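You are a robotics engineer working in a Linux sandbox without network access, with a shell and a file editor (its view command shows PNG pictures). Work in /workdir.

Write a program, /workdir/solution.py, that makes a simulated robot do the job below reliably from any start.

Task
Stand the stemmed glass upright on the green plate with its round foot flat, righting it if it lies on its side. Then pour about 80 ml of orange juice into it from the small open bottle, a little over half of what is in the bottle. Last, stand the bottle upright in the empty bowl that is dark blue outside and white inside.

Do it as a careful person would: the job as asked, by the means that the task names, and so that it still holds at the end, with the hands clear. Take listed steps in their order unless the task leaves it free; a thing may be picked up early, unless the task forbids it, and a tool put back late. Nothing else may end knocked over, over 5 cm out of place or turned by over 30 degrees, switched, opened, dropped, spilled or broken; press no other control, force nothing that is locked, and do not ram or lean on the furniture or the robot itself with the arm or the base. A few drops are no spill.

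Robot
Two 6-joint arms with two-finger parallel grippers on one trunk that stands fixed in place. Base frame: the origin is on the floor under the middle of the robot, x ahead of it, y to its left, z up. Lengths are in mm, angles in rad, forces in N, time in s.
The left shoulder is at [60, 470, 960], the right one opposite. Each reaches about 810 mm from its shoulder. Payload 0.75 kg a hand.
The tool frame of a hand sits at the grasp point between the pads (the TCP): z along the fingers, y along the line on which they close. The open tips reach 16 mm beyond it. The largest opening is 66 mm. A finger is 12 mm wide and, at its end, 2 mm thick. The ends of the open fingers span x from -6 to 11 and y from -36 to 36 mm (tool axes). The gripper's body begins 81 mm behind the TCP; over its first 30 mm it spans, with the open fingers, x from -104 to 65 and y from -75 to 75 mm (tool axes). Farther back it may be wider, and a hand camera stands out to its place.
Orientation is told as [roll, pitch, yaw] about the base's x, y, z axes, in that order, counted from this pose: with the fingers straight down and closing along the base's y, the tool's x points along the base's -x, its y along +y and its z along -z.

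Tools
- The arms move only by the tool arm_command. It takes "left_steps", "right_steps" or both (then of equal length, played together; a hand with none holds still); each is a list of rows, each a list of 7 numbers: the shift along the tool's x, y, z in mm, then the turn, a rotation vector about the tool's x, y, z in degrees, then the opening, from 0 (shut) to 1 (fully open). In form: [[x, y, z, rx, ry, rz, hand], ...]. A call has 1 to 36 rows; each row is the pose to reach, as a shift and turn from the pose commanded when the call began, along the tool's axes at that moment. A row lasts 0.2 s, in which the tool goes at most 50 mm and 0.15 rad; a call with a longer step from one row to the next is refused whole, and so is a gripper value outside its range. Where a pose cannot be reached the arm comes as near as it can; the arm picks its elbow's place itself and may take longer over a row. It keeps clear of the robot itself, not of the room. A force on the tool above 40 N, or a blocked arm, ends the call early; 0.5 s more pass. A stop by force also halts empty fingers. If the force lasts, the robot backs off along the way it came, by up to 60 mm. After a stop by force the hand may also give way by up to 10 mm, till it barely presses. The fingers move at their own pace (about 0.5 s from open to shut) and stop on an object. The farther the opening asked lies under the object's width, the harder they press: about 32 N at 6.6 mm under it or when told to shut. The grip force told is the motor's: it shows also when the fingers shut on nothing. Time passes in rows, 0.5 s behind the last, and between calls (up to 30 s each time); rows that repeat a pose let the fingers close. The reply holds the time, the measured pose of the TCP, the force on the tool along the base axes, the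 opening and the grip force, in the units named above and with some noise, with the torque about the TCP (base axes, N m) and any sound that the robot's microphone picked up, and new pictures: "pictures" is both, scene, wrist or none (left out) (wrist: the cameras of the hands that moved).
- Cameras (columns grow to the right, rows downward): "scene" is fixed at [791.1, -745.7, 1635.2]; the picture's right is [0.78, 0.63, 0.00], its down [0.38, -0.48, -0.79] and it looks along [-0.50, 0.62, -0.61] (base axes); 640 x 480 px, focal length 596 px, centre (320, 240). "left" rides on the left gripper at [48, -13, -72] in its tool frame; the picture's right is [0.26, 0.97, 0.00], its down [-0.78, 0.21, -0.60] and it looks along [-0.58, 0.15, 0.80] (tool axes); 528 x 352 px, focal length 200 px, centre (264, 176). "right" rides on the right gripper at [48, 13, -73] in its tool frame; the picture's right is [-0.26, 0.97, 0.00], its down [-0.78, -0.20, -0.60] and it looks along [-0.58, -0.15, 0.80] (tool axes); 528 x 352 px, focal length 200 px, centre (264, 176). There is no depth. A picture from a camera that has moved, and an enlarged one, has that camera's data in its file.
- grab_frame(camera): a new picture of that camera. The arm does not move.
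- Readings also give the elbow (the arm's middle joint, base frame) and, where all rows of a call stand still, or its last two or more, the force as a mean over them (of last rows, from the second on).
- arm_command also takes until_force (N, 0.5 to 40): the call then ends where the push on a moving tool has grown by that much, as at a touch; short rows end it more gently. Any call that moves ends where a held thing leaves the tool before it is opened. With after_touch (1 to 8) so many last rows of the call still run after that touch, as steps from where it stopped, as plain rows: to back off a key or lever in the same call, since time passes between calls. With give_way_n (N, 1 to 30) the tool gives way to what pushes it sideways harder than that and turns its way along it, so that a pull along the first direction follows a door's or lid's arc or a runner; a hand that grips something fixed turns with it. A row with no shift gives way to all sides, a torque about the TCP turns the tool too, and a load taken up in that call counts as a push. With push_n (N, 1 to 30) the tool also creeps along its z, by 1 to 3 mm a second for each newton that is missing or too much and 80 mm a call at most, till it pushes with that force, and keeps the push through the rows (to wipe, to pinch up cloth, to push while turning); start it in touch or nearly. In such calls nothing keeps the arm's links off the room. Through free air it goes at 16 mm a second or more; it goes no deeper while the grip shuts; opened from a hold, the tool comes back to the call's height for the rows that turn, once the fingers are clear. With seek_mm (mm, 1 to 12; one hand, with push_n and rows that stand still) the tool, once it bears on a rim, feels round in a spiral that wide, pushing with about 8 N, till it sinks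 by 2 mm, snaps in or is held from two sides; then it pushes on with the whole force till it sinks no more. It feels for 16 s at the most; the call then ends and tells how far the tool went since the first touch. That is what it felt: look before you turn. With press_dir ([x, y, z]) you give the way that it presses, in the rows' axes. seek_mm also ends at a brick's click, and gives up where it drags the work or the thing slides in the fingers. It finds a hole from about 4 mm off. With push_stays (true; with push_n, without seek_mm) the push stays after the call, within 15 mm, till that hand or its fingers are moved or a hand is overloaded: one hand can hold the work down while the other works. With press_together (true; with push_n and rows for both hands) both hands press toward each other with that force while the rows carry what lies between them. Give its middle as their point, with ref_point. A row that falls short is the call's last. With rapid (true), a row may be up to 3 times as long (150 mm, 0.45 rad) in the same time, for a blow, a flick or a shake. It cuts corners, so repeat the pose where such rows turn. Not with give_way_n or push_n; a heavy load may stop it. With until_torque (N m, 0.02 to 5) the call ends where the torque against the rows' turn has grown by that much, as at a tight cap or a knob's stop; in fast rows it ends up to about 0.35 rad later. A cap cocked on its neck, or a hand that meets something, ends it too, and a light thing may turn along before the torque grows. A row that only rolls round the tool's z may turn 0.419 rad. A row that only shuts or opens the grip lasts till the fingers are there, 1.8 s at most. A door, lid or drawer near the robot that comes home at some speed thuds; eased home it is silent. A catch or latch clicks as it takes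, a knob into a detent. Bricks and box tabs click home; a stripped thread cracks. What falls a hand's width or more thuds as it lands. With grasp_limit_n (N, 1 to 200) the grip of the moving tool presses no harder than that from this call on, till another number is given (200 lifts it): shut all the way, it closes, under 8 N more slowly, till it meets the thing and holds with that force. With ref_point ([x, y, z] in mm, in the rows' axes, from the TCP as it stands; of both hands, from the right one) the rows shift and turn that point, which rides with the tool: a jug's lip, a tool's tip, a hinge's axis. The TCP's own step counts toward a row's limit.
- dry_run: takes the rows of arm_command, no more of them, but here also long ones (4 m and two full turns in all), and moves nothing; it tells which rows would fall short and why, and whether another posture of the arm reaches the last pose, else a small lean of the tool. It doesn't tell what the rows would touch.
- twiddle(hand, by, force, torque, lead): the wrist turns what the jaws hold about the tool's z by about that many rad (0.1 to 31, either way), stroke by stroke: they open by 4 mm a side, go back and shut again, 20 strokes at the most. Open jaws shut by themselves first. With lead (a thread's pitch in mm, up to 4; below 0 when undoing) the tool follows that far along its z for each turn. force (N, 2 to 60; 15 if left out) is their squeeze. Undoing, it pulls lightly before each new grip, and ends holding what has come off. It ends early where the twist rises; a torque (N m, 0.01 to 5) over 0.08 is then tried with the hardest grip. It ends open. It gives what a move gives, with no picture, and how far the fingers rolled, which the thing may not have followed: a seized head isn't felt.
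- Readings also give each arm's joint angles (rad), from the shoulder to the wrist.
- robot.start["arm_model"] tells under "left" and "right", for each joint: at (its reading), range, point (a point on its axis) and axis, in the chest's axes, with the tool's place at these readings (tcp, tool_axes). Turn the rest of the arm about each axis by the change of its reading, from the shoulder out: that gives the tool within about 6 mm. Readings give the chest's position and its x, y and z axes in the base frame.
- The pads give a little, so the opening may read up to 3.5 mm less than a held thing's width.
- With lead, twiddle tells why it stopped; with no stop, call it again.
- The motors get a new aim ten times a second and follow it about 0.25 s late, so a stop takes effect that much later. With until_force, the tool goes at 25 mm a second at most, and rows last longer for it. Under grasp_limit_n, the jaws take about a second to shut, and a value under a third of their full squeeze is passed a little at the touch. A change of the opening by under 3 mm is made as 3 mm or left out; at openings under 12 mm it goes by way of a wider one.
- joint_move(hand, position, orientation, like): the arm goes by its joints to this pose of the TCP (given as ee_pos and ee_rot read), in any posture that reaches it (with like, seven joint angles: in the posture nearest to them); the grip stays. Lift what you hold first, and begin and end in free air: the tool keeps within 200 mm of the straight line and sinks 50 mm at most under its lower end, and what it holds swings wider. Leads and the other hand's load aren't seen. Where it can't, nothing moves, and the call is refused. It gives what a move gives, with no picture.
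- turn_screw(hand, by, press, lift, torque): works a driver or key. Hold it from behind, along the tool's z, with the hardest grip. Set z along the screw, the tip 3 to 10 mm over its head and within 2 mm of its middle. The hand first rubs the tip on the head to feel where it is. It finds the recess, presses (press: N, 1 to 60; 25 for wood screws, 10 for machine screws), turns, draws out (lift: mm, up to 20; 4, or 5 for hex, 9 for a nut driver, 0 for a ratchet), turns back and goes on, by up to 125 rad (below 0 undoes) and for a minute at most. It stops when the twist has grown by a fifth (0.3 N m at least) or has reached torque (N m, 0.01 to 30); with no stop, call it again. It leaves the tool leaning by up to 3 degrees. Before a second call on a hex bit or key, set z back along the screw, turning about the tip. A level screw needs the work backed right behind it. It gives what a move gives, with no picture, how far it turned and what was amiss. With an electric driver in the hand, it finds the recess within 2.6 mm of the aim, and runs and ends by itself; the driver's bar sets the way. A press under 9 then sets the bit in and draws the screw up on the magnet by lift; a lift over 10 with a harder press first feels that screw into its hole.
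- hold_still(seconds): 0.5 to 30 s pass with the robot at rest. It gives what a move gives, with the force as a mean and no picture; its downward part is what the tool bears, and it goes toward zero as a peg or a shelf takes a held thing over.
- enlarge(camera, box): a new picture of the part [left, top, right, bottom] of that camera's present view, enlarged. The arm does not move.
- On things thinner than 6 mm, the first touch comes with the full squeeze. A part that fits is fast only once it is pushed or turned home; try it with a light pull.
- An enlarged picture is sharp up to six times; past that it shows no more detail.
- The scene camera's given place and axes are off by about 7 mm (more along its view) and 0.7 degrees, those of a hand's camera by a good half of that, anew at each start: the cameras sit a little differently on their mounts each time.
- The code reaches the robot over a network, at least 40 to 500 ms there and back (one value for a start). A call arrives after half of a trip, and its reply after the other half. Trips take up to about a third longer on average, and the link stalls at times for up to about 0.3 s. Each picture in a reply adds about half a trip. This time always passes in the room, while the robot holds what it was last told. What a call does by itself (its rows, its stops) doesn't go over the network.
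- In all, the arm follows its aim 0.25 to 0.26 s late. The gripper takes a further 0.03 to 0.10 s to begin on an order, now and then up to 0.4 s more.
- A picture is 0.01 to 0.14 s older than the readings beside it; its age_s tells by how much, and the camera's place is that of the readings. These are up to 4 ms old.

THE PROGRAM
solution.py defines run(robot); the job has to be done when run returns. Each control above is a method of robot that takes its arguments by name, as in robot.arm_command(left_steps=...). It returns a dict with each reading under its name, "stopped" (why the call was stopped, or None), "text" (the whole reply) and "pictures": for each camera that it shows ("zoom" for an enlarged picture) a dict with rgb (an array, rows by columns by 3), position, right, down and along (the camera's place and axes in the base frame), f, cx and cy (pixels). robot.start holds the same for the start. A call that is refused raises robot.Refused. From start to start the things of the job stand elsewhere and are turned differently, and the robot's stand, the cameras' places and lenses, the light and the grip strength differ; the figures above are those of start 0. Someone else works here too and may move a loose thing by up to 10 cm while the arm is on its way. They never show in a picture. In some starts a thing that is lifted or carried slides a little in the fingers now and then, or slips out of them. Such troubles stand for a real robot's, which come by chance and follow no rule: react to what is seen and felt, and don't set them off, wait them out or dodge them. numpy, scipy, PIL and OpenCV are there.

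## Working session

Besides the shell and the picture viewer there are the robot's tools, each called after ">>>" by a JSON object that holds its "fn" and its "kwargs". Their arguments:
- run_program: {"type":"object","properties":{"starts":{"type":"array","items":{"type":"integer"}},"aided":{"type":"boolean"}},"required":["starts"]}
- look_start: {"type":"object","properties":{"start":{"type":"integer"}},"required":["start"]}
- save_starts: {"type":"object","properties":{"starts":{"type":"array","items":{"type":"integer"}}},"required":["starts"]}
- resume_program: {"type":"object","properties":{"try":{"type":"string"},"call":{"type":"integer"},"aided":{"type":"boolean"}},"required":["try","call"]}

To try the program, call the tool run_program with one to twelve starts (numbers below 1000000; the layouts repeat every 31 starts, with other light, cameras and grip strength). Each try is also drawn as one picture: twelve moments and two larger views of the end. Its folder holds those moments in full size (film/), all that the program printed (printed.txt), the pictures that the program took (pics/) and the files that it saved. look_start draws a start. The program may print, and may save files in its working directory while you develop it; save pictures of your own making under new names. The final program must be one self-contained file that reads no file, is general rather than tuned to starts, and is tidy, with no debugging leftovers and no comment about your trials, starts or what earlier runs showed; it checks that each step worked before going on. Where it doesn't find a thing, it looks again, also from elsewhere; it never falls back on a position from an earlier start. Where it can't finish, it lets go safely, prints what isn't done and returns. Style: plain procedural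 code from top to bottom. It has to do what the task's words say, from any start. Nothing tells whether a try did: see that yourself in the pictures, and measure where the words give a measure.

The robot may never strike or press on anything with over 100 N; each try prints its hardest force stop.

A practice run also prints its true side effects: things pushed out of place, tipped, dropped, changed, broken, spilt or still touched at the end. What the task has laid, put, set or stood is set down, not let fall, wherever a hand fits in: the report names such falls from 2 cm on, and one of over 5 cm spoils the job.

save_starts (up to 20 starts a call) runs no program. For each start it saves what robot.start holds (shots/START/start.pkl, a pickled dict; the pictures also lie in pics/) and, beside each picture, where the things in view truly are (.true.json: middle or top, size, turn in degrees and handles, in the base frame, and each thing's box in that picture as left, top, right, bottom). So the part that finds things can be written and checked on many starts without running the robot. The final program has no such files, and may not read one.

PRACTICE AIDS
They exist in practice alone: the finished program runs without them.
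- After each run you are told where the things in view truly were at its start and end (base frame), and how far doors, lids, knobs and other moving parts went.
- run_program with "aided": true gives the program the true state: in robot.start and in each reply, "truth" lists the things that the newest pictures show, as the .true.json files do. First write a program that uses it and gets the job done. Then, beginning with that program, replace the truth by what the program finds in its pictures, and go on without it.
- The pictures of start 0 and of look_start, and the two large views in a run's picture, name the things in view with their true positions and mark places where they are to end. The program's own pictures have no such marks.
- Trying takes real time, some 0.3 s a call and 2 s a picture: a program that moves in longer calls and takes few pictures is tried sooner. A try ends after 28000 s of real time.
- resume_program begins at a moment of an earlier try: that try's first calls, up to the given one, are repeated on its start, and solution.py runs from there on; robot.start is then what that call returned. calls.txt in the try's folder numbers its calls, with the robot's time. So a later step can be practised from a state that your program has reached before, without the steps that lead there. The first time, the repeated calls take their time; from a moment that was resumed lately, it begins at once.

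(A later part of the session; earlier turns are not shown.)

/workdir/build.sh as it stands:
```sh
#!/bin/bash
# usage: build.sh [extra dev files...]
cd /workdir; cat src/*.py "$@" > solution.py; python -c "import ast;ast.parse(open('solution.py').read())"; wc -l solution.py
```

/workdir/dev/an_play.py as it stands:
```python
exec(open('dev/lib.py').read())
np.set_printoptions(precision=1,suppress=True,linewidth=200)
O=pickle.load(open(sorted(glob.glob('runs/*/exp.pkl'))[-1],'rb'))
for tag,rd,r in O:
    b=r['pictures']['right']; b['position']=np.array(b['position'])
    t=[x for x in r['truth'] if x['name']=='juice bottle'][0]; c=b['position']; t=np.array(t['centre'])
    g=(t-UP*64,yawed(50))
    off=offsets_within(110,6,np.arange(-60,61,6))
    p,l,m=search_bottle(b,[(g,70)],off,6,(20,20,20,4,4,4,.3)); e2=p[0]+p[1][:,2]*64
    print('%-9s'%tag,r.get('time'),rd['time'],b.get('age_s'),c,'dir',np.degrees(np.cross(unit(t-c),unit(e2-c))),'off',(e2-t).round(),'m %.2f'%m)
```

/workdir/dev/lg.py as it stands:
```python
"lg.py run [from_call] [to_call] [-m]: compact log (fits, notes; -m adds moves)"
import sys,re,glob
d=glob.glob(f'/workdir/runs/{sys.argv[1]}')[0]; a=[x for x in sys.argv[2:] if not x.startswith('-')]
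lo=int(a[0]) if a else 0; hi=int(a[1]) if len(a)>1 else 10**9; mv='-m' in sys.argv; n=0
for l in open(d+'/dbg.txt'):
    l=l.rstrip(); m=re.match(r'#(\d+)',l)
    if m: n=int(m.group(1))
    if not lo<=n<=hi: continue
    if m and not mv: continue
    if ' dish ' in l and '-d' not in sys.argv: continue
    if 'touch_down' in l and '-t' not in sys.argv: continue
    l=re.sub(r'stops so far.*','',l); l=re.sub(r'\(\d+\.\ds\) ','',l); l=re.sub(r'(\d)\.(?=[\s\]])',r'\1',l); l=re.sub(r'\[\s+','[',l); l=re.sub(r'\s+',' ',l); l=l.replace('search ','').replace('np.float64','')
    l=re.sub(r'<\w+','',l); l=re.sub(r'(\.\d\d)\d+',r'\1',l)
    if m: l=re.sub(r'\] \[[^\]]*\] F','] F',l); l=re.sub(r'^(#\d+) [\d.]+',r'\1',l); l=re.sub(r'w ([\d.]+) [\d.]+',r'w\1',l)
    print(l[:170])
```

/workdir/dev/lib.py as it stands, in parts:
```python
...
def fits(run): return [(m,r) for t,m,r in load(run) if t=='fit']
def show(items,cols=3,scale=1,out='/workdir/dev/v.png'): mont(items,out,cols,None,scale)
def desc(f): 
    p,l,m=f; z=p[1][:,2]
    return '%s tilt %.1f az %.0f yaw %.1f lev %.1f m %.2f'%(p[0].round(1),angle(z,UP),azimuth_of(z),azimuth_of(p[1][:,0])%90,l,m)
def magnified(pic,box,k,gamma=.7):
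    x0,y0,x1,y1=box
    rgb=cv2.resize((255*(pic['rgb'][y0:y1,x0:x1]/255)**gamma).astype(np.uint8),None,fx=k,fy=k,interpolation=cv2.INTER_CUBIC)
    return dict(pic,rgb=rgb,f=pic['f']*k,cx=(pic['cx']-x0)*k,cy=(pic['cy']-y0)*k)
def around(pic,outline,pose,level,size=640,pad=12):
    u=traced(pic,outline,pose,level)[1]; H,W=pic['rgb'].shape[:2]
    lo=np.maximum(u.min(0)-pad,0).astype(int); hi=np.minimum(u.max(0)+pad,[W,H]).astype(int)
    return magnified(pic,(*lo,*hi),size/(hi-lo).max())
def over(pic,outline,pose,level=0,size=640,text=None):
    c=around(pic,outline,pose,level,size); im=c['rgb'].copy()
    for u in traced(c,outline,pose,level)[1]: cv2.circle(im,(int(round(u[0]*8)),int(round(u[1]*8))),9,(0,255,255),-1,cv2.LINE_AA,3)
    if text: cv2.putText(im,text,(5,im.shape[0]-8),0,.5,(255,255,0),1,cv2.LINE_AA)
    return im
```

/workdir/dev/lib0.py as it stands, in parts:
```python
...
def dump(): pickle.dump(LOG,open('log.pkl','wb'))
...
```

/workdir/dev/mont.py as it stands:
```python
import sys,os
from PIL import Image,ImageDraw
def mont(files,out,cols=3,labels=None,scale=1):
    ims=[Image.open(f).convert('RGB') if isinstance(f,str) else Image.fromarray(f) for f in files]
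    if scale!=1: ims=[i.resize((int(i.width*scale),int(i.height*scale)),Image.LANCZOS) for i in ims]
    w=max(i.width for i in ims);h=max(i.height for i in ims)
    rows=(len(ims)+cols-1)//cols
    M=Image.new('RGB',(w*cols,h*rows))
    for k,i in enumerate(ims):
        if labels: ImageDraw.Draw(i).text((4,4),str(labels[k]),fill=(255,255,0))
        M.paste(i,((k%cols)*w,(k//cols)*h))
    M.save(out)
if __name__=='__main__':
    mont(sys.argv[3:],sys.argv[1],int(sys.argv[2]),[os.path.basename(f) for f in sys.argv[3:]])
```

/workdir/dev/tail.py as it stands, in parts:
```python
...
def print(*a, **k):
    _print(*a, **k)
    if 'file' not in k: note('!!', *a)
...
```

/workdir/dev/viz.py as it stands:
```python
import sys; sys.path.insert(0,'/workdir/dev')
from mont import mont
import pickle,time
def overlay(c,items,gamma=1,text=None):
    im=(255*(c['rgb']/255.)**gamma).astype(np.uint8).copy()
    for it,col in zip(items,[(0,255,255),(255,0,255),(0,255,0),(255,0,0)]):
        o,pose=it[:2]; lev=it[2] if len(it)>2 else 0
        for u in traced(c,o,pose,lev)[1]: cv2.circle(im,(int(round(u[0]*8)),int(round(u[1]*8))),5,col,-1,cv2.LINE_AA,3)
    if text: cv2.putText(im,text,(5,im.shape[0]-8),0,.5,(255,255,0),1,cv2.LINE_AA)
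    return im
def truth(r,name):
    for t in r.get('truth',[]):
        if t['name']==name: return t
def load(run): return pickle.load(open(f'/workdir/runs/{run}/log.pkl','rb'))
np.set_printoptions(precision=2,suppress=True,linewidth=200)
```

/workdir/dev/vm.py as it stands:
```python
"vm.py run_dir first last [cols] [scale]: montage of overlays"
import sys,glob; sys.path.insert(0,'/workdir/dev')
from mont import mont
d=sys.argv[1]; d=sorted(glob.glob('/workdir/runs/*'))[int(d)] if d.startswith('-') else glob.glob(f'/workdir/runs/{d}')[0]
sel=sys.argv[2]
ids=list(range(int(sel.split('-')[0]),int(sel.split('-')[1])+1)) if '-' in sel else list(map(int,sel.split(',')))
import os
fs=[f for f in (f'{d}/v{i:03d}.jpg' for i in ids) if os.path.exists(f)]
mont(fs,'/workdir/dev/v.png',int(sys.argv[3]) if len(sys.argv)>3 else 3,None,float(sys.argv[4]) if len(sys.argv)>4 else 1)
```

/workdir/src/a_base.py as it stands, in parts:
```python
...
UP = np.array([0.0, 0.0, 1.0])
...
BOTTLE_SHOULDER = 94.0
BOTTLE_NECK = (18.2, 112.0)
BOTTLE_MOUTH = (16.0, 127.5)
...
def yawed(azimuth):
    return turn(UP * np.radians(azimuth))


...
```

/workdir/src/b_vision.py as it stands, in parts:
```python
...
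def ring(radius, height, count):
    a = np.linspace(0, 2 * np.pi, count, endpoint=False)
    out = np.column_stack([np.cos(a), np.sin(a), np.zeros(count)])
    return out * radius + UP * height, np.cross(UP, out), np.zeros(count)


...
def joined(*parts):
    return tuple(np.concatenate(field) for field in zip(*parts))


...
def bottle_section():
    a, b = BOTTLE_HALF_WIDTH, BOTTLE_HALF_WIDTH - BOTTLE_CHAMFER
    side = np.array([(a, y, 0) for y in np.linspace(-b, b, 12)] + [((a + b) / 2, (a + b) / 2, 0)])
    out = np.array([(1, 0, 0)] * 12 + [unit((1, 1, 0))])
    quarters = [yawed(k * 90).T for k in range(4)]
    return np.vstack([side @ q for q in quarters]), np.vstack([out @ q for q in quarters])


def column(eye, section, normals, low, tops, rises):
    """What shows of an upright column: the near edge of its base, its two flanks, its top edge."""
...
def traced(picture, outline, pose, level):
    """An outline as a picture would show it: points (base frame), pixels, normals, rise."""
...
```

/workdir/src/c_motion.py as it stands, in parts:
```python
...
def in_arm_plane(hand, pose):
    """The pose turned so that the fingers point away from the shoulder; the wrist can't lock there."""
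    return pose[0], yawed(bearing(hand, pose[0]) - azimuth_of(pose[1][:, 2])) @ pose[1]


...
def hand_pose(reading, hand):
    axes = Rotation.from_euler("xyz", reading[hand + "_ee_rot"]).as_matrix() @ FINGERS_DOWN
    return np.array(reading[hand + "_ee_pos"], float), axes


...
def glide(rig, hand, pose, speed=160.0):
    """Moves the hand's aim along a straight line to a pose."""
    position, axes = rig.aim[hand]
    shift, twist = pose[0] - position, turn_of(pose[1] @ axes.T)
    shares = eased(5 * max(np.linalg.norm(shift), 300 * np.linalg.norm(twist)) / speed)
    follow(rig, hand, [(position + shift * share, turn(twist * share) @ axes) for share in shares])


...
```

```bash
cd /workdir && python dev/an_play.py; tail -22 runs/018_start2/calls.txt | tr '\n' ';'
```

```text
jm 0      None 78.0 0.036 [ 188.6  -48.5 1028.7] dir [ -0.4   9.6 -17.6] off [ 63. -45. -26.] m 1.13
jm 1      None 78.0 0.026 [ 188.6  -48.5 1028.8] dir [ -0.5   8.6 -15.7] off [ 58. -38. -23.] m 1.14
jm 2      None 78.0 0.029 [ 188.6  -48.4 1028.8] dir [ -0.4   7.7 -14. ] off [ 53. -32. -19.] m 1.15
jm 3      None 78.0 0.052 [ 188.6  -48.3 1028.9] dir [ -0.4   6.9 -12.3] off [ 49. -26. -16.] m 1.14
jm 4      None 78.0 0.028 [ 188.3  -48.2 1029. ] dir [ -0.2   5.6 -10.3] off [ 43. -20. -11.] m 1.16
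jm 5      None 78.0 0.031 [ 188.4  -48.5 1028.5] dir [ 0.   4.8 -9.1] off [ 40. -15.  -8.] m 1.14
jm 6      None 78.0 0.034 [ 188.4  -48.4 1028.5] dir [ 0.   4.8 -9.1] off [ 40. -15.  -8.] m 1.15
jm 7      None 78.0 0.034 [ 188.4  -48.4 1028.6] dir [ 0.1  4.8 -9.1] off [ 40. -16.  -8.] m 1.14
still     None 82.8 0.026 [ 188.4  -48.  1028.9] dir [ 0.1  4.7 -9.2] off [ 40. -16.  -8.] m 1.14
gl 0      None 84.9 0.024 [ 266.4 -105.8 1020.8] dir [ 0.3  3.8 -9.1] off [48.  8.  5.] m 1.07
gl 1      None 84.9 0.047 [ 266.4 -105.9 1020.8] dir [ 0.3  3.8 -9.1] off [49.  9.  5.] m 1.07
gl 2      None 84.9 0.047 [ 266.4 -105.9 1020.7] dir [ 0.3  3.7 -8.9] off [47.  7.  4.] m 1.07
gl 3      None 84.9 0.04 [ 266.3 -106.  1020.7] dir [ 0.3  3.7 -8.9] off [47.  8.  5.] m 1.07
back 0    None 88.3 0.022 [ 188.3  -47.2 1030.5] dir [ 0.   4.6 -8.9] off [ 39. -15.  -8.] m 1.16
back 1    None 88.3 0.035 [ 188.3  -47.1 1030.6] dir [-0.   4.7 -8.9] off [ 39. -15.  -8.] m 1.16
back 2    None 88.3 0.024 [ 188.2  -47.  1030.7] dir [-0.   4.7 -8.8] off [ 39. -15.  -8.] m 1.16
back 3    None 88.3 0.037 [ 188.2  -46.9 1030.8] dir [ 0.   4.6 -8.9] off [ 39. -15.  -8.] m 1.17
51 76.0 s arm_command;52 78.0 s joint_move;53 78.2 s grab_frame;54 78.6 s grab_frame;55 78.9 s grab_frame;56 79.3 s grab_frame;57 79.7 s grab_frame;58 80.1 s grab_frame;59 80.5 s grab_frame;60 80.9 s grab_frame;61 82.8 s hold_still;62 82.9 s grab_frame;63 84.9 s arm_command;64 85.0 s grab_frame;65 85.4 s grab_frame;66 85.8 s grab_frame;67 86.2 s grab_frame;68 88.3 s arm_command;69 88.4 s grab_frame;70 88.8 s grab_frame;71 89.3 s grab_frame;72 89.7 s grab_frame;
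```

```bash
cd /workdir && python - <<'E'
exec(open('dev/lib.py').read())
F={m['v']:(m,r) for m,r in fits('016_start1')}
it=[]
for v in (46,61,88):
    m,r=F[v]; p=m['picture']; c=around(p,bottle_outline,r['pose'],r['level'],600,20)
    it.append(c['rgb']); print(m['truth']['juice bottle'])
for v in (46,61,88):
    m,r=F[v]; p=m['picture']; it.append(over(p,bottle_outline,r['pose'],r['level'],600))
show(it,6,0.62)
for s in range(0,31,3):
    try: st=pickle.load(open(f'shots/{s}/start.pkl','rb')); print(s,np.round(st['pictures']['scene']['position']),end='; ')
    except Exception as e: pass
E
```

```text
{'name': 'juice bottle', 'centre': [457.0, 91.0, 1072.0], 'size': [49.0, 48.0, 128.0], 'yaw': -33.0, 'tilt': 5, 'foot_top_z': [1006.0, 1138.0]}
{'name': 'juice bottle', 'centre': [465.0, 89.0, 1038.0], 'size': [49.0, 48.0, 128.0], 'yaw': -34.0, 'tilt': 11, 'foot_top_z': [971.0, 1106.0]}
{'name': 'juice bottle', 'centre': [466.0, 86.0, 972.0], 'size': [49.0, 48.0, 128.0], 'yaw': -31.0, 'tilt': 0, 'foot_top_z': [908.0, 1035.0]}
0 [ 791. -746. 1635.]; 3 [ 874. -495. 1950.]; 6 [ 980.  118. 1931.]; 9 [ 960. -241. 1925.]; 12 [-136. -374. 1897.]; 18 [ 484.  622. 1904.]; 21 [ 813. -704. 1815.]; 24 [ 575.  626. 1944.]; 27 [ 857. -549. 1842.]; 30 [  16. -504. 1922.]; 
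```

View /workdir/dev/v.png

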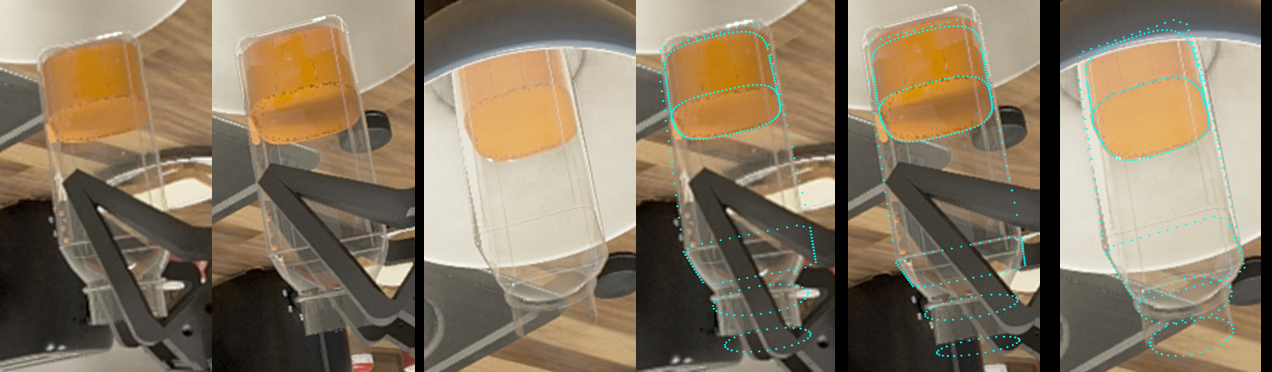

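```bash
cd /workdir && python - <<'E'
exec(open('dev/lib.py').read())
it=[];ov=[]
for run,v in (('016_start4',24),('016_start4',25),('016_start4',21),('016_start4',20)):
    F={m['v']:(m,r) for m,r in fits(run)}
    m,r=F[v]; p=m['picture']; c=around(p,bottle_outline,r['pose'],r['level'],700,14)
    it.append(c['rgb']); ov.append(over(p,bottle_outline,r['pose'],r['level'],700)); print(desc((r['pose'],r['level'],r['match'])),m['truth']['juice bottle'],p['f'])
show(it+ov,4,0.72)
E
```

```text
[ 318.4  118.6 1046.1] tilt 4.9 az -67 yaw 51.7 lev 69.7 m 1.12 {'name': 'juice bottle', 'centre': [329.0, 101.0, 1105.0], 'size': [49.0, 48.0, 128.0], 'yaw': -127.0, 'tilt': 5, 'foot_top_z': [1039.0, 1172.0]} 233.7
[ 320.6  115.4 1045.8] tilt 3.7 az -67 yaw 53.0 lev 69.7 m 0.98 {'name': 'juice bottle', 'centre': [330.0, 100.0, 1106.0], 'size': [49.0, 48.0, 128.0], 'yaw': -127.0, 'tilt': 5, 'foot_top_z': [1040.0, 1172.0]} 236.9
[385.1 220.3 898.3] tilt 3.1 az -136 yaw 26.3 lev 69.6 m 0.75 {'name': 'juice bottle', 'centre': [379.0, 214.0, 964.0], 'size': [49.0, 48.0, 128.0], 'yaw': -155.0, 'tilt': 0, 'foot_top_z': [900.0, 1027.0]} 276.5
[379.7 194.  884.3] tilt 1.5 az 119 yaw 25.9 lev 71.1 m 0.89 {'name': 'juice bottle', 'centre': [379.0, 214.0, 964.0], 'size': [49.0, 48.0, 128.0], 'yaw': -155.0, 'tilt': 0, 'foot_top_z': [900.0, 1027.0]} 2880.1
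```

View /workdir/dev/v.png

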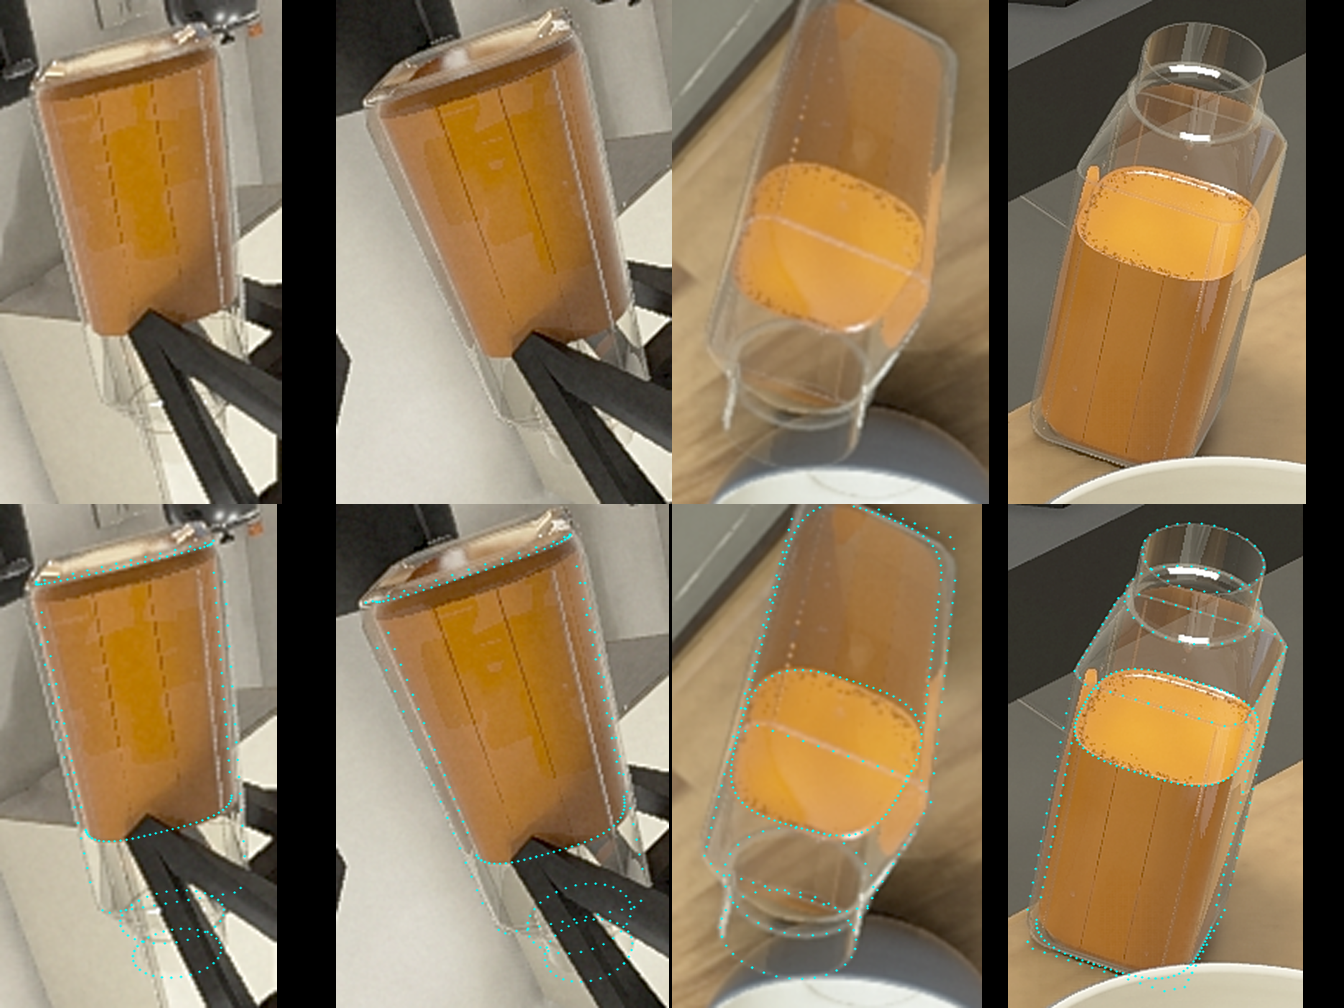

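```bash
cd /workdir && python dev/lg.py 016_start4 118 160 -m | cut -c1-230 | grep -v "^ v" | tail -28; grep -a -m2 "out of reach" runs/016_start4/dbg.txt | cut -c150-700; python dev/vm.py 016_start4 30,36,43,49,51,38 3 0.7
```

```text
#118 settle r at [417.4 -101.5 1102.7] err [3.5 2.2 -11.5] F [8 5 2] w47.5 q4,5 -0.00 -0.73
#119 settle r at [416 -102.2 1099 ] err [2.4 1.6 -9.6] F [6 4 4] w47.5 q4,5 0.01 -0.74
#122 settle r at [415.3 -101.3 1103 ] err [0.6 -0.3 -3.8] F [3 1 7] w47.5 q4,5 -0.00 -0.85
#123 settle r at [416.5 -99.6 1095.7] err [0.1 -0.4 -5.4] F [-1 -1 6] w47.5 q4,5 0.00 -0.86
#126 settle r at [414.1 -93.5 1084.8] err [1.7 -0.4 -22.8] F [-3 -3 -10] w47.5 q4,5 -0.00 -0.80
#127 settle r at [413.7 -90.9 1095.7] err [2.9 2.1 -29.3] F [-0 0 -13] w47.5 q4,5 -0.01 -0.79
#128 settle r at [412.5 -92.1 1102.8] err [2.8 3.5 -28.7] F [3 5 -9] w47.5 q4,5 -0.01 -0.80
#131 settle r at [411.9 -96.3 1120.4] err [3 1.8 -10.7] F [4 3 2] w47.5 q4,5 0.00 -0.89
#132 settle r at [411 -95.4 1110.5] err [2.3 1.1 -2.7] F [1 1 6] w47.5 q4,5 -0.00 -0.89
#133 settle r at [411 -95.4 1101.3] err [1.6 0.4 -3.8] F [3 1 7] w47.5 q4,5 -0.00 -0.90
#136 settle r at [406.1 -77.5 1073.2] err [2.1 -0.5 -22.5] F [-3 -5 -9] w47.5 q4,5 0.01 -0.69
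#137 settle r at [406.4 -74.6 1084.5] err [2.8 1.5 -29.8] F [0 -2 -11] w47.5 q4,5 -0.00 -0.68
#138 settle r at [405.6 -75.4 1091.4] err [2.8 2.7 -30.3] F [-2 1 -11] w47.5 q4,5 -0.00 -0.68
#141 settle r at [405.9 -85 1103.7] err [4 5.8 -22 ] F [9 13 -3] w47.5 q4,5 -0.00 -0.76
#142 settle r at [404 -88 1097.4] err [3.4 5.8 -20.1] F [10 13 -8] w47.5 q4,5 -0.00 -0.75
#145 settle r at [409.5 -99.8 1113.5] err [-0.1 2.3 -8 ] F [4 5 4] w47.5 q4,5 -0.01 -0.85
#146 settle r at [412.1 -98.3 1104.3] err [-1 0.3 -5 ] F [-0 -0 6] w47.5 q4,5 0.00 -0.85
#147 settle r at [413.5 -97.4 1098.5] err [-0.6 -0.8 -7.8] F [-5 -6 0] w47.5 q4,5 0.00 -0.86
#148 settle r at [413.5 -96.8 1097.2] err [-0.1 -1.3 -12 ] F [-5 -8 -3] w47.5 q4,5 0.01 -0.86
#151 settle r at [403.4 -81 1097.5] err [-0.3 -1.9 -12.9] F [-8 -9 -4] w47.5 q4,5 0.00 -0.81
#154 settle r at [413.6 -96.2 1108.1] err [-1 1.8 -3.4] F [2 3 7] w47.5 q4,5 -0.00 -0.93
#155 settle r at [414.5 -100 1100.4] err [-0.8 1.8 -1.6] F [0 2 3] w47.5 q4,5 0.00 -0.94
!! While pouring the juice: the bottle did not come to its place by the plate.
#157 withdraw l at [311.9 74 1197.9] err [-0.3 0.9 -5.1] F [-8 15 -15] w65.6 q4,5 0.00 1.35
#158 withdraw l at [276.9 129.9 1316.6] err [1.6 -1.3 -2.7] F [-10 15 -26] w65.6 q4,5 0.00 1.87
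#159 rest l at [232 297 1166.3] err [2 -3 -3.7] F [6 -8 11] w65.6 q4,5 -0.00 1.43
#160 recover r at [417.3 -98.2 1119.5] err [2 3.6 -30.5] F [0 0 -12] w47.5 q4,5 -0.28 -0.47
 hand out of reach, approached as far as the arm can: row 7 (row 7: the arm can't take that pose from this posture; short by 19.0 mm and 0.017 rad)
```

View /workdir/dev/v.png

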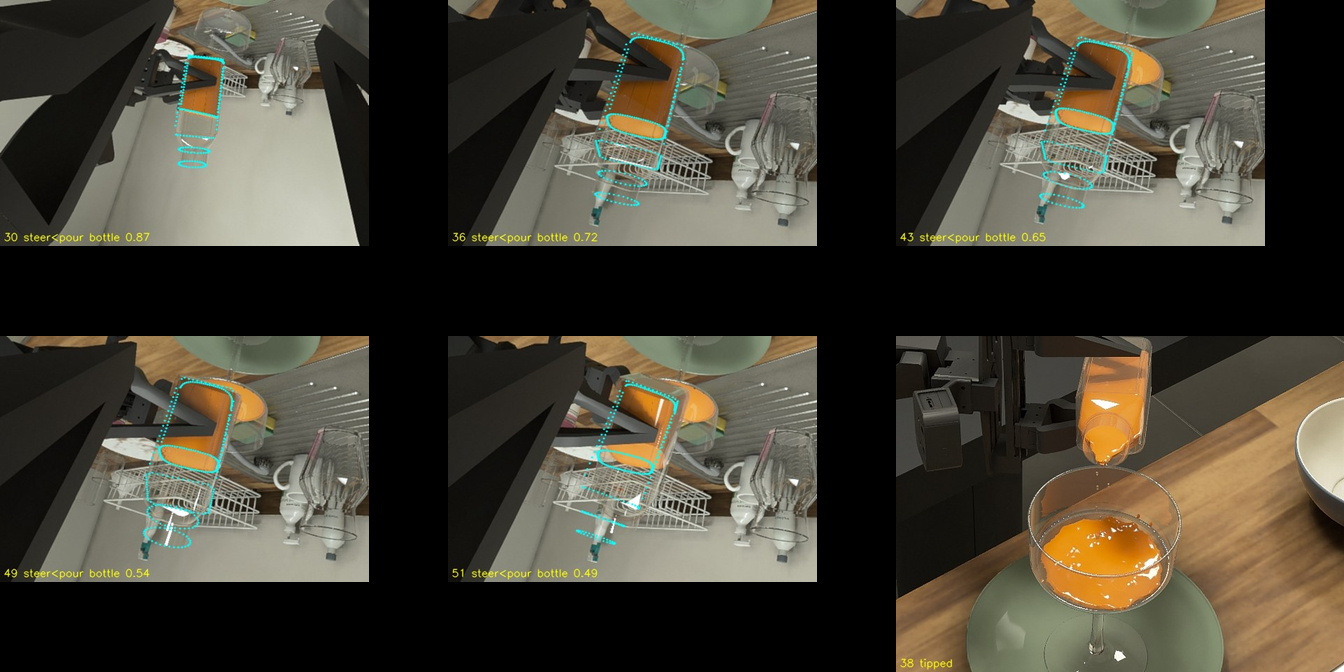

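```bash
cd /workdir && python - <<'E'
exec(open('dev/lib.py').read())
it=[]
for run in ('016_start1','016_start2','016_start4'):
    k=0
    for m,r in fits(run):
        if m['who'].startswith('measure_juice') and k<3:
            k+=1; p=m['picture']; im=p['rgb'].copy()
            for u in traced(p,bottle_outline,r['pose'],r['level'])[1]: cv2.circle(im,(int(round(u[0]*8)),int(round(u[1]*8))),7,(0,255,255),-1,cv2.LINE_AA,3)
            it.append(im); print(run,m['v'],desc((r['pose'],r['level'],r['match'])),p['f'])
show(it,3,0.85)
E
```

```text
016_start1 33 [ 376.3 -113.7 1059.1] tilt 6.0 az -27 yaw 46.5 lev 78.0 m 0.81 200.5
016_start1 35 [ 373.9 -113.1 1058.8] tilt 7.5 az -21 yaw 48.0 lev 48.4 m 1.00 200.5
016_start1 39 [ 374.8 -113.1 1058.7] tilt 7.2 az -27 yaw 49.0 lev 32.3 m 0.95 200.5
016_start2 42 [ 503.5 -120.8 1057.3] tilt 10.2 az -80 yaw 37.4 lev 61.2 m 0.83 215.9
016_start2 44 [ 502.8 -117.  1057.3] tilt 11.1 az -67 yaw 37.7 lev 33.1 m 1.06 222.0
016_start2 54 [ 465.4  -77.2 1097.2] tilt 8.7 az -42 yaw 44.6 lev 31.4 m 1.06 222.0
016_start4 37 [ 420.3 -104.4 1059.8] tilt 5.2 az 177 yaw 45.2 lev 68.7 m 0.81 200.5
016_start4 39 [ 419.9 -106.  1052.6] tilt 4.3 az 159 yaw 43.3 lev 61.8 m 0.90 200.5
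```

View /workdir/dev/v.png

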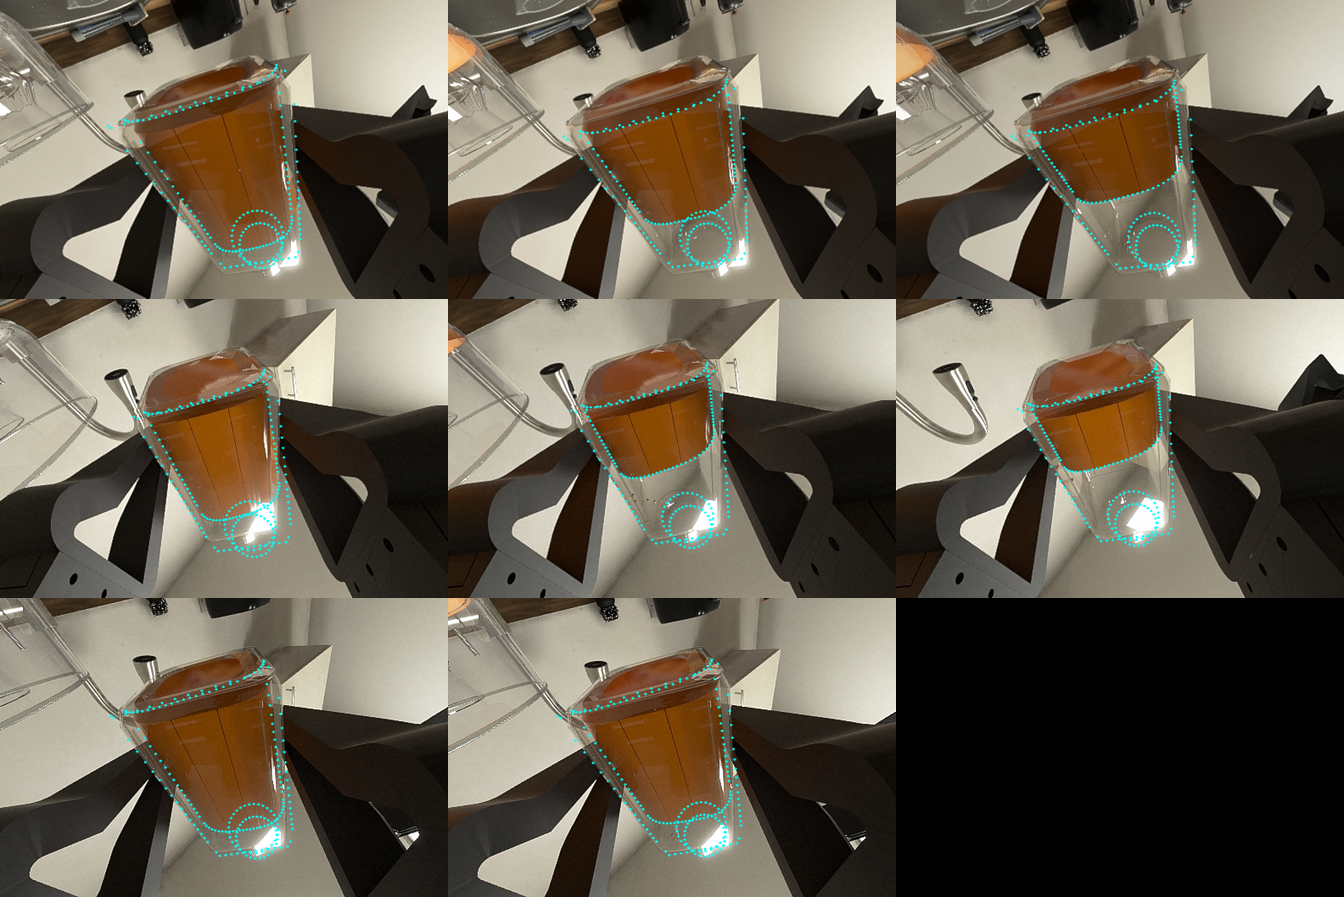

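```bash
cd /workdir && python - <<'E'
exec(open('dev/lib.py').read())
it=[]
for run,v in (('016_start1',33),('016_start1',39),('016_start2',44),('016_start4',39)):
    m,r=[x for x in fits(run) if x[0]['v']==v][0]; p=m['picture']
    it.append(magnified(p,(120,40,380,330),2.2,.6)['rgb'])
show(it,2,1)
E
```

```text
(no output)
```

View /workdir/dev/v.png

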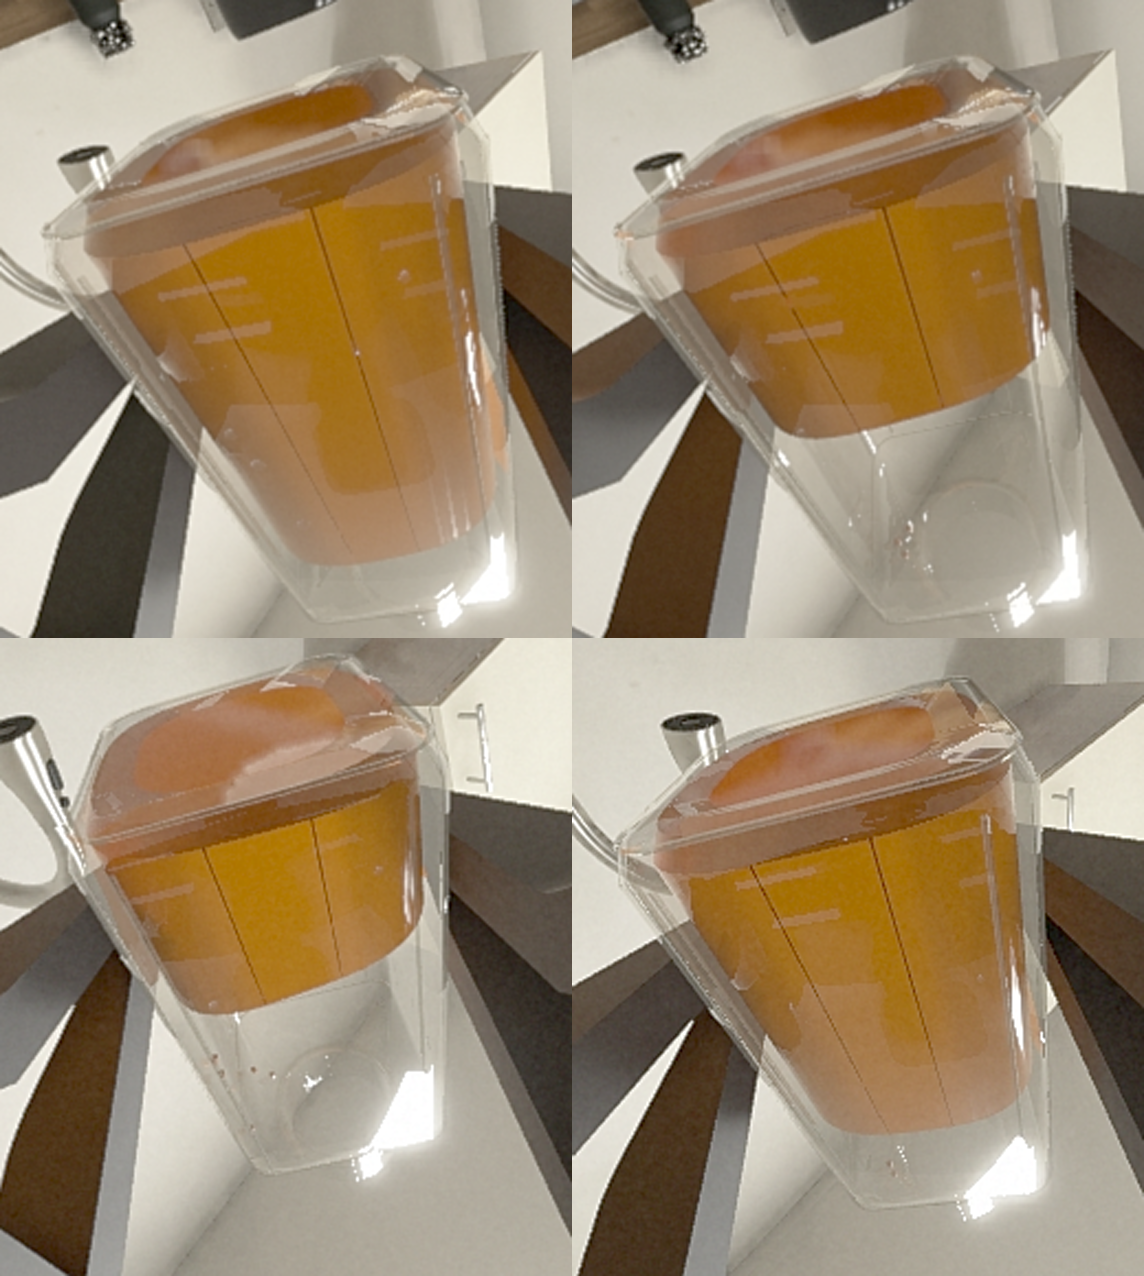

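```bash
cd /workdir && cat > dev/exp_spill.py <<'E'

import pickle, time
def run(robot):
    rig = SimpleNamespace(robot=robot, reading=robot.start, aim={}, opening={'right':0.0}, mount={}, trim={}, holder=None)
    p, R = hand_pose(robot.start, 'right')
    rig.aim['right'] = (p + UP * 6, R)
    out = []
    def snap(tag):
        r = robot.grab_frame(camera='right'); out.append((tag, rig.reading, r))
    glide(rig, 'right', in_arm_plane('right', (np.array([380., 10., 1110.]), R)), 80)
    up = rig.aim['right']; snap('full')
    glide(rig, 'right', (up[0], up[1] @ yawed(65)))
    glide(rig, 'right', (up[0], up[1] @ yawed(TILT)), 18)
    rig.reading = robot.hold_still(seconds=4); snap('tipped')
    print([t for t in out[-1][2]['truth'] if t['name'] == 'juice bottle'])
    glide(rig, 'right', up); rig.reading = robot.hold_still(seconds=2); snap('after')
    pickle.dump(out, open('exp.pkl', 'wb'))
TILT = 125
E
./build.sh dev/exp_spill.py; sed -n 79,85p runs/016_start1/calls.txt
```

```text
1134 solution.py
79 106.2 s enlarge
80 108.6 s arm_command
81 108.7 s enlarge
82 109.3 s enlarge
83 110.2 s enlarge
84 114.3 s arm_command
85 122.1 s arm_command
```

>>> {"fn": "resume_program", "kwargs": {"try": "016_start1", "call": 80, "aided": true}}

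```text
start 1: the program ran to its end; ended at 161 s after 12 calls; force stops 0; side effects: spilled 129 ml or g; bottle is still touched; something was spilt; picture: runs/019_start1/film.png
truly, at the start (base frame, mm): coupe glass middle [474.0, -345.0, 957.0], turned -126.0 degrees; side plate middle [448.0, -182.0, 910.0], turned -172.0 degrees; juice bottle middle [452.0, 269.0, 964.0], turned 9.0 degrees; cereal bowl middle [456.0, 80.0, 934.0], turned 72.0 degrees; lid middle [480.0, -480.0, 1007.0], turned -90.0 degrees; tea tin middle [480.0, -480.0, 956.0], turned -90.0 degrees; bottle cap middle [570.0, 290.0, 908.0], turned -90.0 degrees
truly, at the end (base frame, mm): coupe glass middle [449.0, -182.0, 983.0], turned -160.0 degrees; side plate middle [448.0, -182.0, 910.0], turned -172.0 degrees; juice bottle middle [366.0, 5.0, 1130.0], turned -34.0 degrees; cereal bowl middle [456.0, 80.0, 934.0], turned 72.0 degrees; bottle cap middle [570.0, 290.0, 908.0], turned -90.0 degrees; spray rocker middle [797.0, 16.0, 1151.0], turned to 0.0 degrees (shut 12.0, open 0.0); pause button middle [806.0, 10.0, 1177.0], slid to -0.0 (shut 3.0, open 0.0); spray head middle [813.0, 4.0, 1139.0], slid to -0.0 (shut 0.0, open 150.0)
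truly, parts that move: spray rocker turns from 12 (shut) to 0 (open) degrees: 0 at the start, 0 to 0 on the way, 0 at the end; spray head slides from 0 (shut) to 150 (open) mm: -0 at the start, -0 to -0 on the way, -0 at the end; toaster browning dial turns from 0 (shut) to 250 (open) degrees: 100 at the start, 100 to 100 on the way, 100 at the end; pause button slides from 3 (shut) to 0 (open) mm: -0 at the start, -0 to -0 on the way, -0 at the end
[{'name': 'juice bottle', 'centre': [384.0, -6.0, 1083.0], 'size': [49.0, 48.0, 128.0], 'yaw': 150.0, 'tilt': 129, 'foot_top_z': [1023.0, 1143.0]}]
```

```bash
cd /workdir && sed -i 's/^TILT = 125/TILT = 81/' dev/exp_spill.py && ./build.sh dev/exp_spill.py
```

```text
1134 solution.py
```

>>> {"fn": "resume_program", "kwargs": {"try": "016_start1", "call": 80, "aided": true}}

```text
start 1: the program ran to its end; ended at 137 s after 10 calls; force stops 0; side effects: spilled 71 ml or g; bottle is still touched; something was spilt; picture: runs/020_start1/film.png
truly, at the start (base frame, mm): coupe glass middle [474.0, -345.0, 957.0], turned -126.0 degrees; side plate middle [448.0, -182.0, 910.0], turned -172.0 degrees; juice bottle middle [452.0, 269.0, 964.0], turned 9.0 degrees; cereal bowl middle [456.0, 80.0, 934.0], turned 72.0 degrees; lid middle [480.0, -480.0, 1007.0], turned -90.0 degrees; tea tin middle [480.0, -480.0, 956.0], turned -90.0 degrees; bottle cap middle [570.0, 290.0, 908.0], turned -90.0 degrees
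truly, at the end (base frame, mm): coupe glass middle [449.0, -182.0, 983.0], turned -160.0 degrees; side plate middle [448.0, -182.0, 910.0], turned -172.0 degrees; juice bottle middle [365.0, 2.0, 1128.0], turned -33.0 degrees; cereal bowl middle [456.0, 80.0, 934.0], turned 72.0 degrees; bottle cap middle [570.0, 290.0, 908.0], turned -90.0 degrees; spray rocker middle [797.0, 16.0, 1151.0], turned to 0.0 degrees (shut 12.0, open 0.0); pause button middle [806.0, 10.0, 1177.0], slid to -0.0 (shut 3.0, open 0.0); spray head middle [813.0, 4.0, 1139.0], slid to -0.0 (shut 0.0, open 150.0)
truly, parts that move: spray rocker turns from 12 (shut) to 0 (open) degrees: 0 at the start, 0 to 0 on the way, 0 at the end; spray head slides from 0 (shut) to 150 (open) mm: -0 at the start, -0 to -0 on the way, -0 at the end; pause button slides from 3 (shut) to 0 (open) mm: -0 at the start, -0 to -0 on the way, -0 at the end
[{'name': 'juice bottle', 'centre': [387.0, -11.0, 1104.0], 'size': [49.0, 48.0, 128.0], 'yaw': -51.0, 'tilt': 86, 'foot_top_z': [1075.0, 1133.0]}]
```

```bash
cd /workdir && python - <<'E'
exec(open('dev/lib.py').read())
it=[]
for run in ('019_start1','020_start1'):
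    for tag,rd,r in pickle.load(open(f'runs/{run}/exp.pkl','rb')): it.append(r['pictures']['right']['rgb'])
show(it,3,.8)
E
```

```text
(no output)
```

View /workdir/dev/v.png

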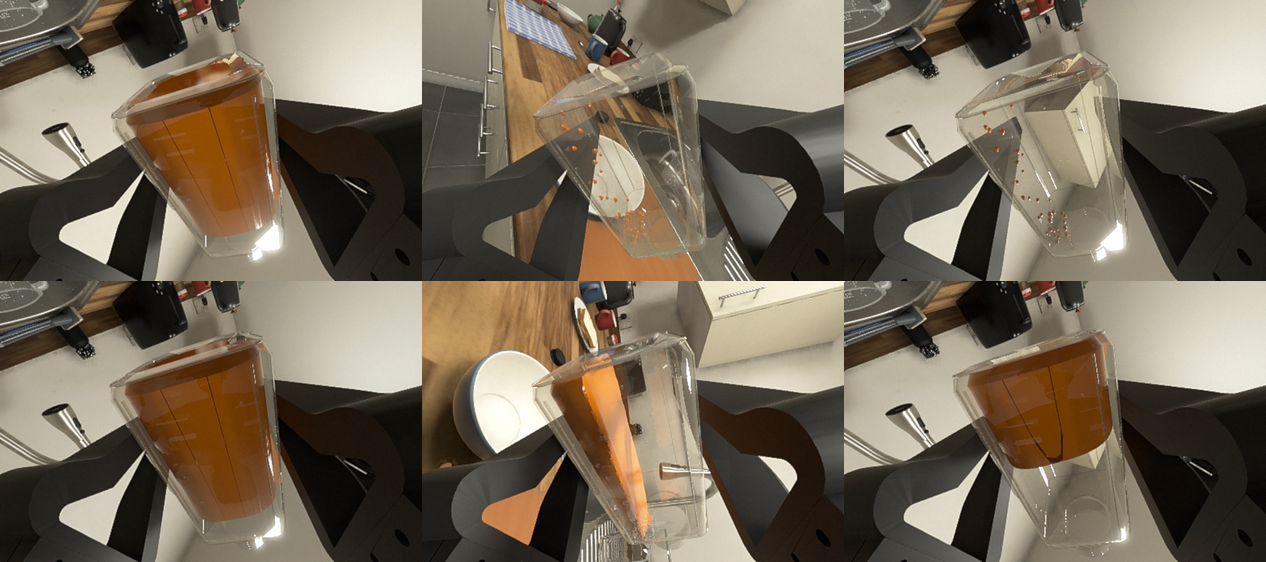

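```bash
cd /workdir && python - <<'E'
exec(open('dev/lib.py').read())
np.set_printoptions(precision=1,suppress=True,linewidth=200)
# per-part mean edge profiles (mm) on scene zooms of the standing bottle
D=[]
for run in sorted(glob.glob('runs/01[2346]_*')):
    try: F=fits(run.split('/')[1])
    except Exception as e: continue
    for m,r in F:
        if m['outline'].startswith('bottle') and m['picture']['f']>1500 and r and r['match']>.5: D.append((run,m['picture'],r))
print(len(D))
def outl(eye,up,level):
    wall,normals=bottle_section()
    return joined(column(eye,wall,normals,1.0,np.full(len(wall),BOTTLE_SHOULDER),0.0),ring(*BOTTLE_NECK,30),ring(*BOTTLE_MOUTH,30),ring(*BOTTLE_MOUTH,30))
it=[]
for run,p,r in D:
    print(run,desc((r['pose'],r['level'],r['match'])),p['position'].round())
    it.append(over(p,bottle_outline,r['pose'],r['level'],900))
show(it[:4],4,.9)
E
```

```text
6
runs/012_start0 [421.9 336.3 915.5] tilt 8.0 az -75 yaw 20.6 lev 65.0 m 0.76 [ 791. -746. 1635.]
runs/013_start2 [461.4 285.4 905.6] tilt 2.4 az -76 yaw 40.6 lev 69.8 m 0.77 [ 790. -592. 1909.]
runs/013_start4 [380.1 193.5 884.8] tilt 1.5 az 119 yaw 26.0 lev 71.1 m 0.88 [ 952. -586. 1690.]
runs/016_start1 [460.6 271.2 885.1] tilt 1.6 az -168 yaw 10.1 lev 69.7 m 0.85 [ 716. -649. 1806.]
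runs/016_start2 [461.1 286.3 904.6] tilt 2.4 az -76 yaw 40.7 lev 69.8 m 0.79 [ 790. -592. 1909.]
runs/016_start4 [379.7 194.  884.3] tilt 1.5 az 119 yaw 25.9 lev 71.1 m 0.89 [ 952. -586. 1690.]
```

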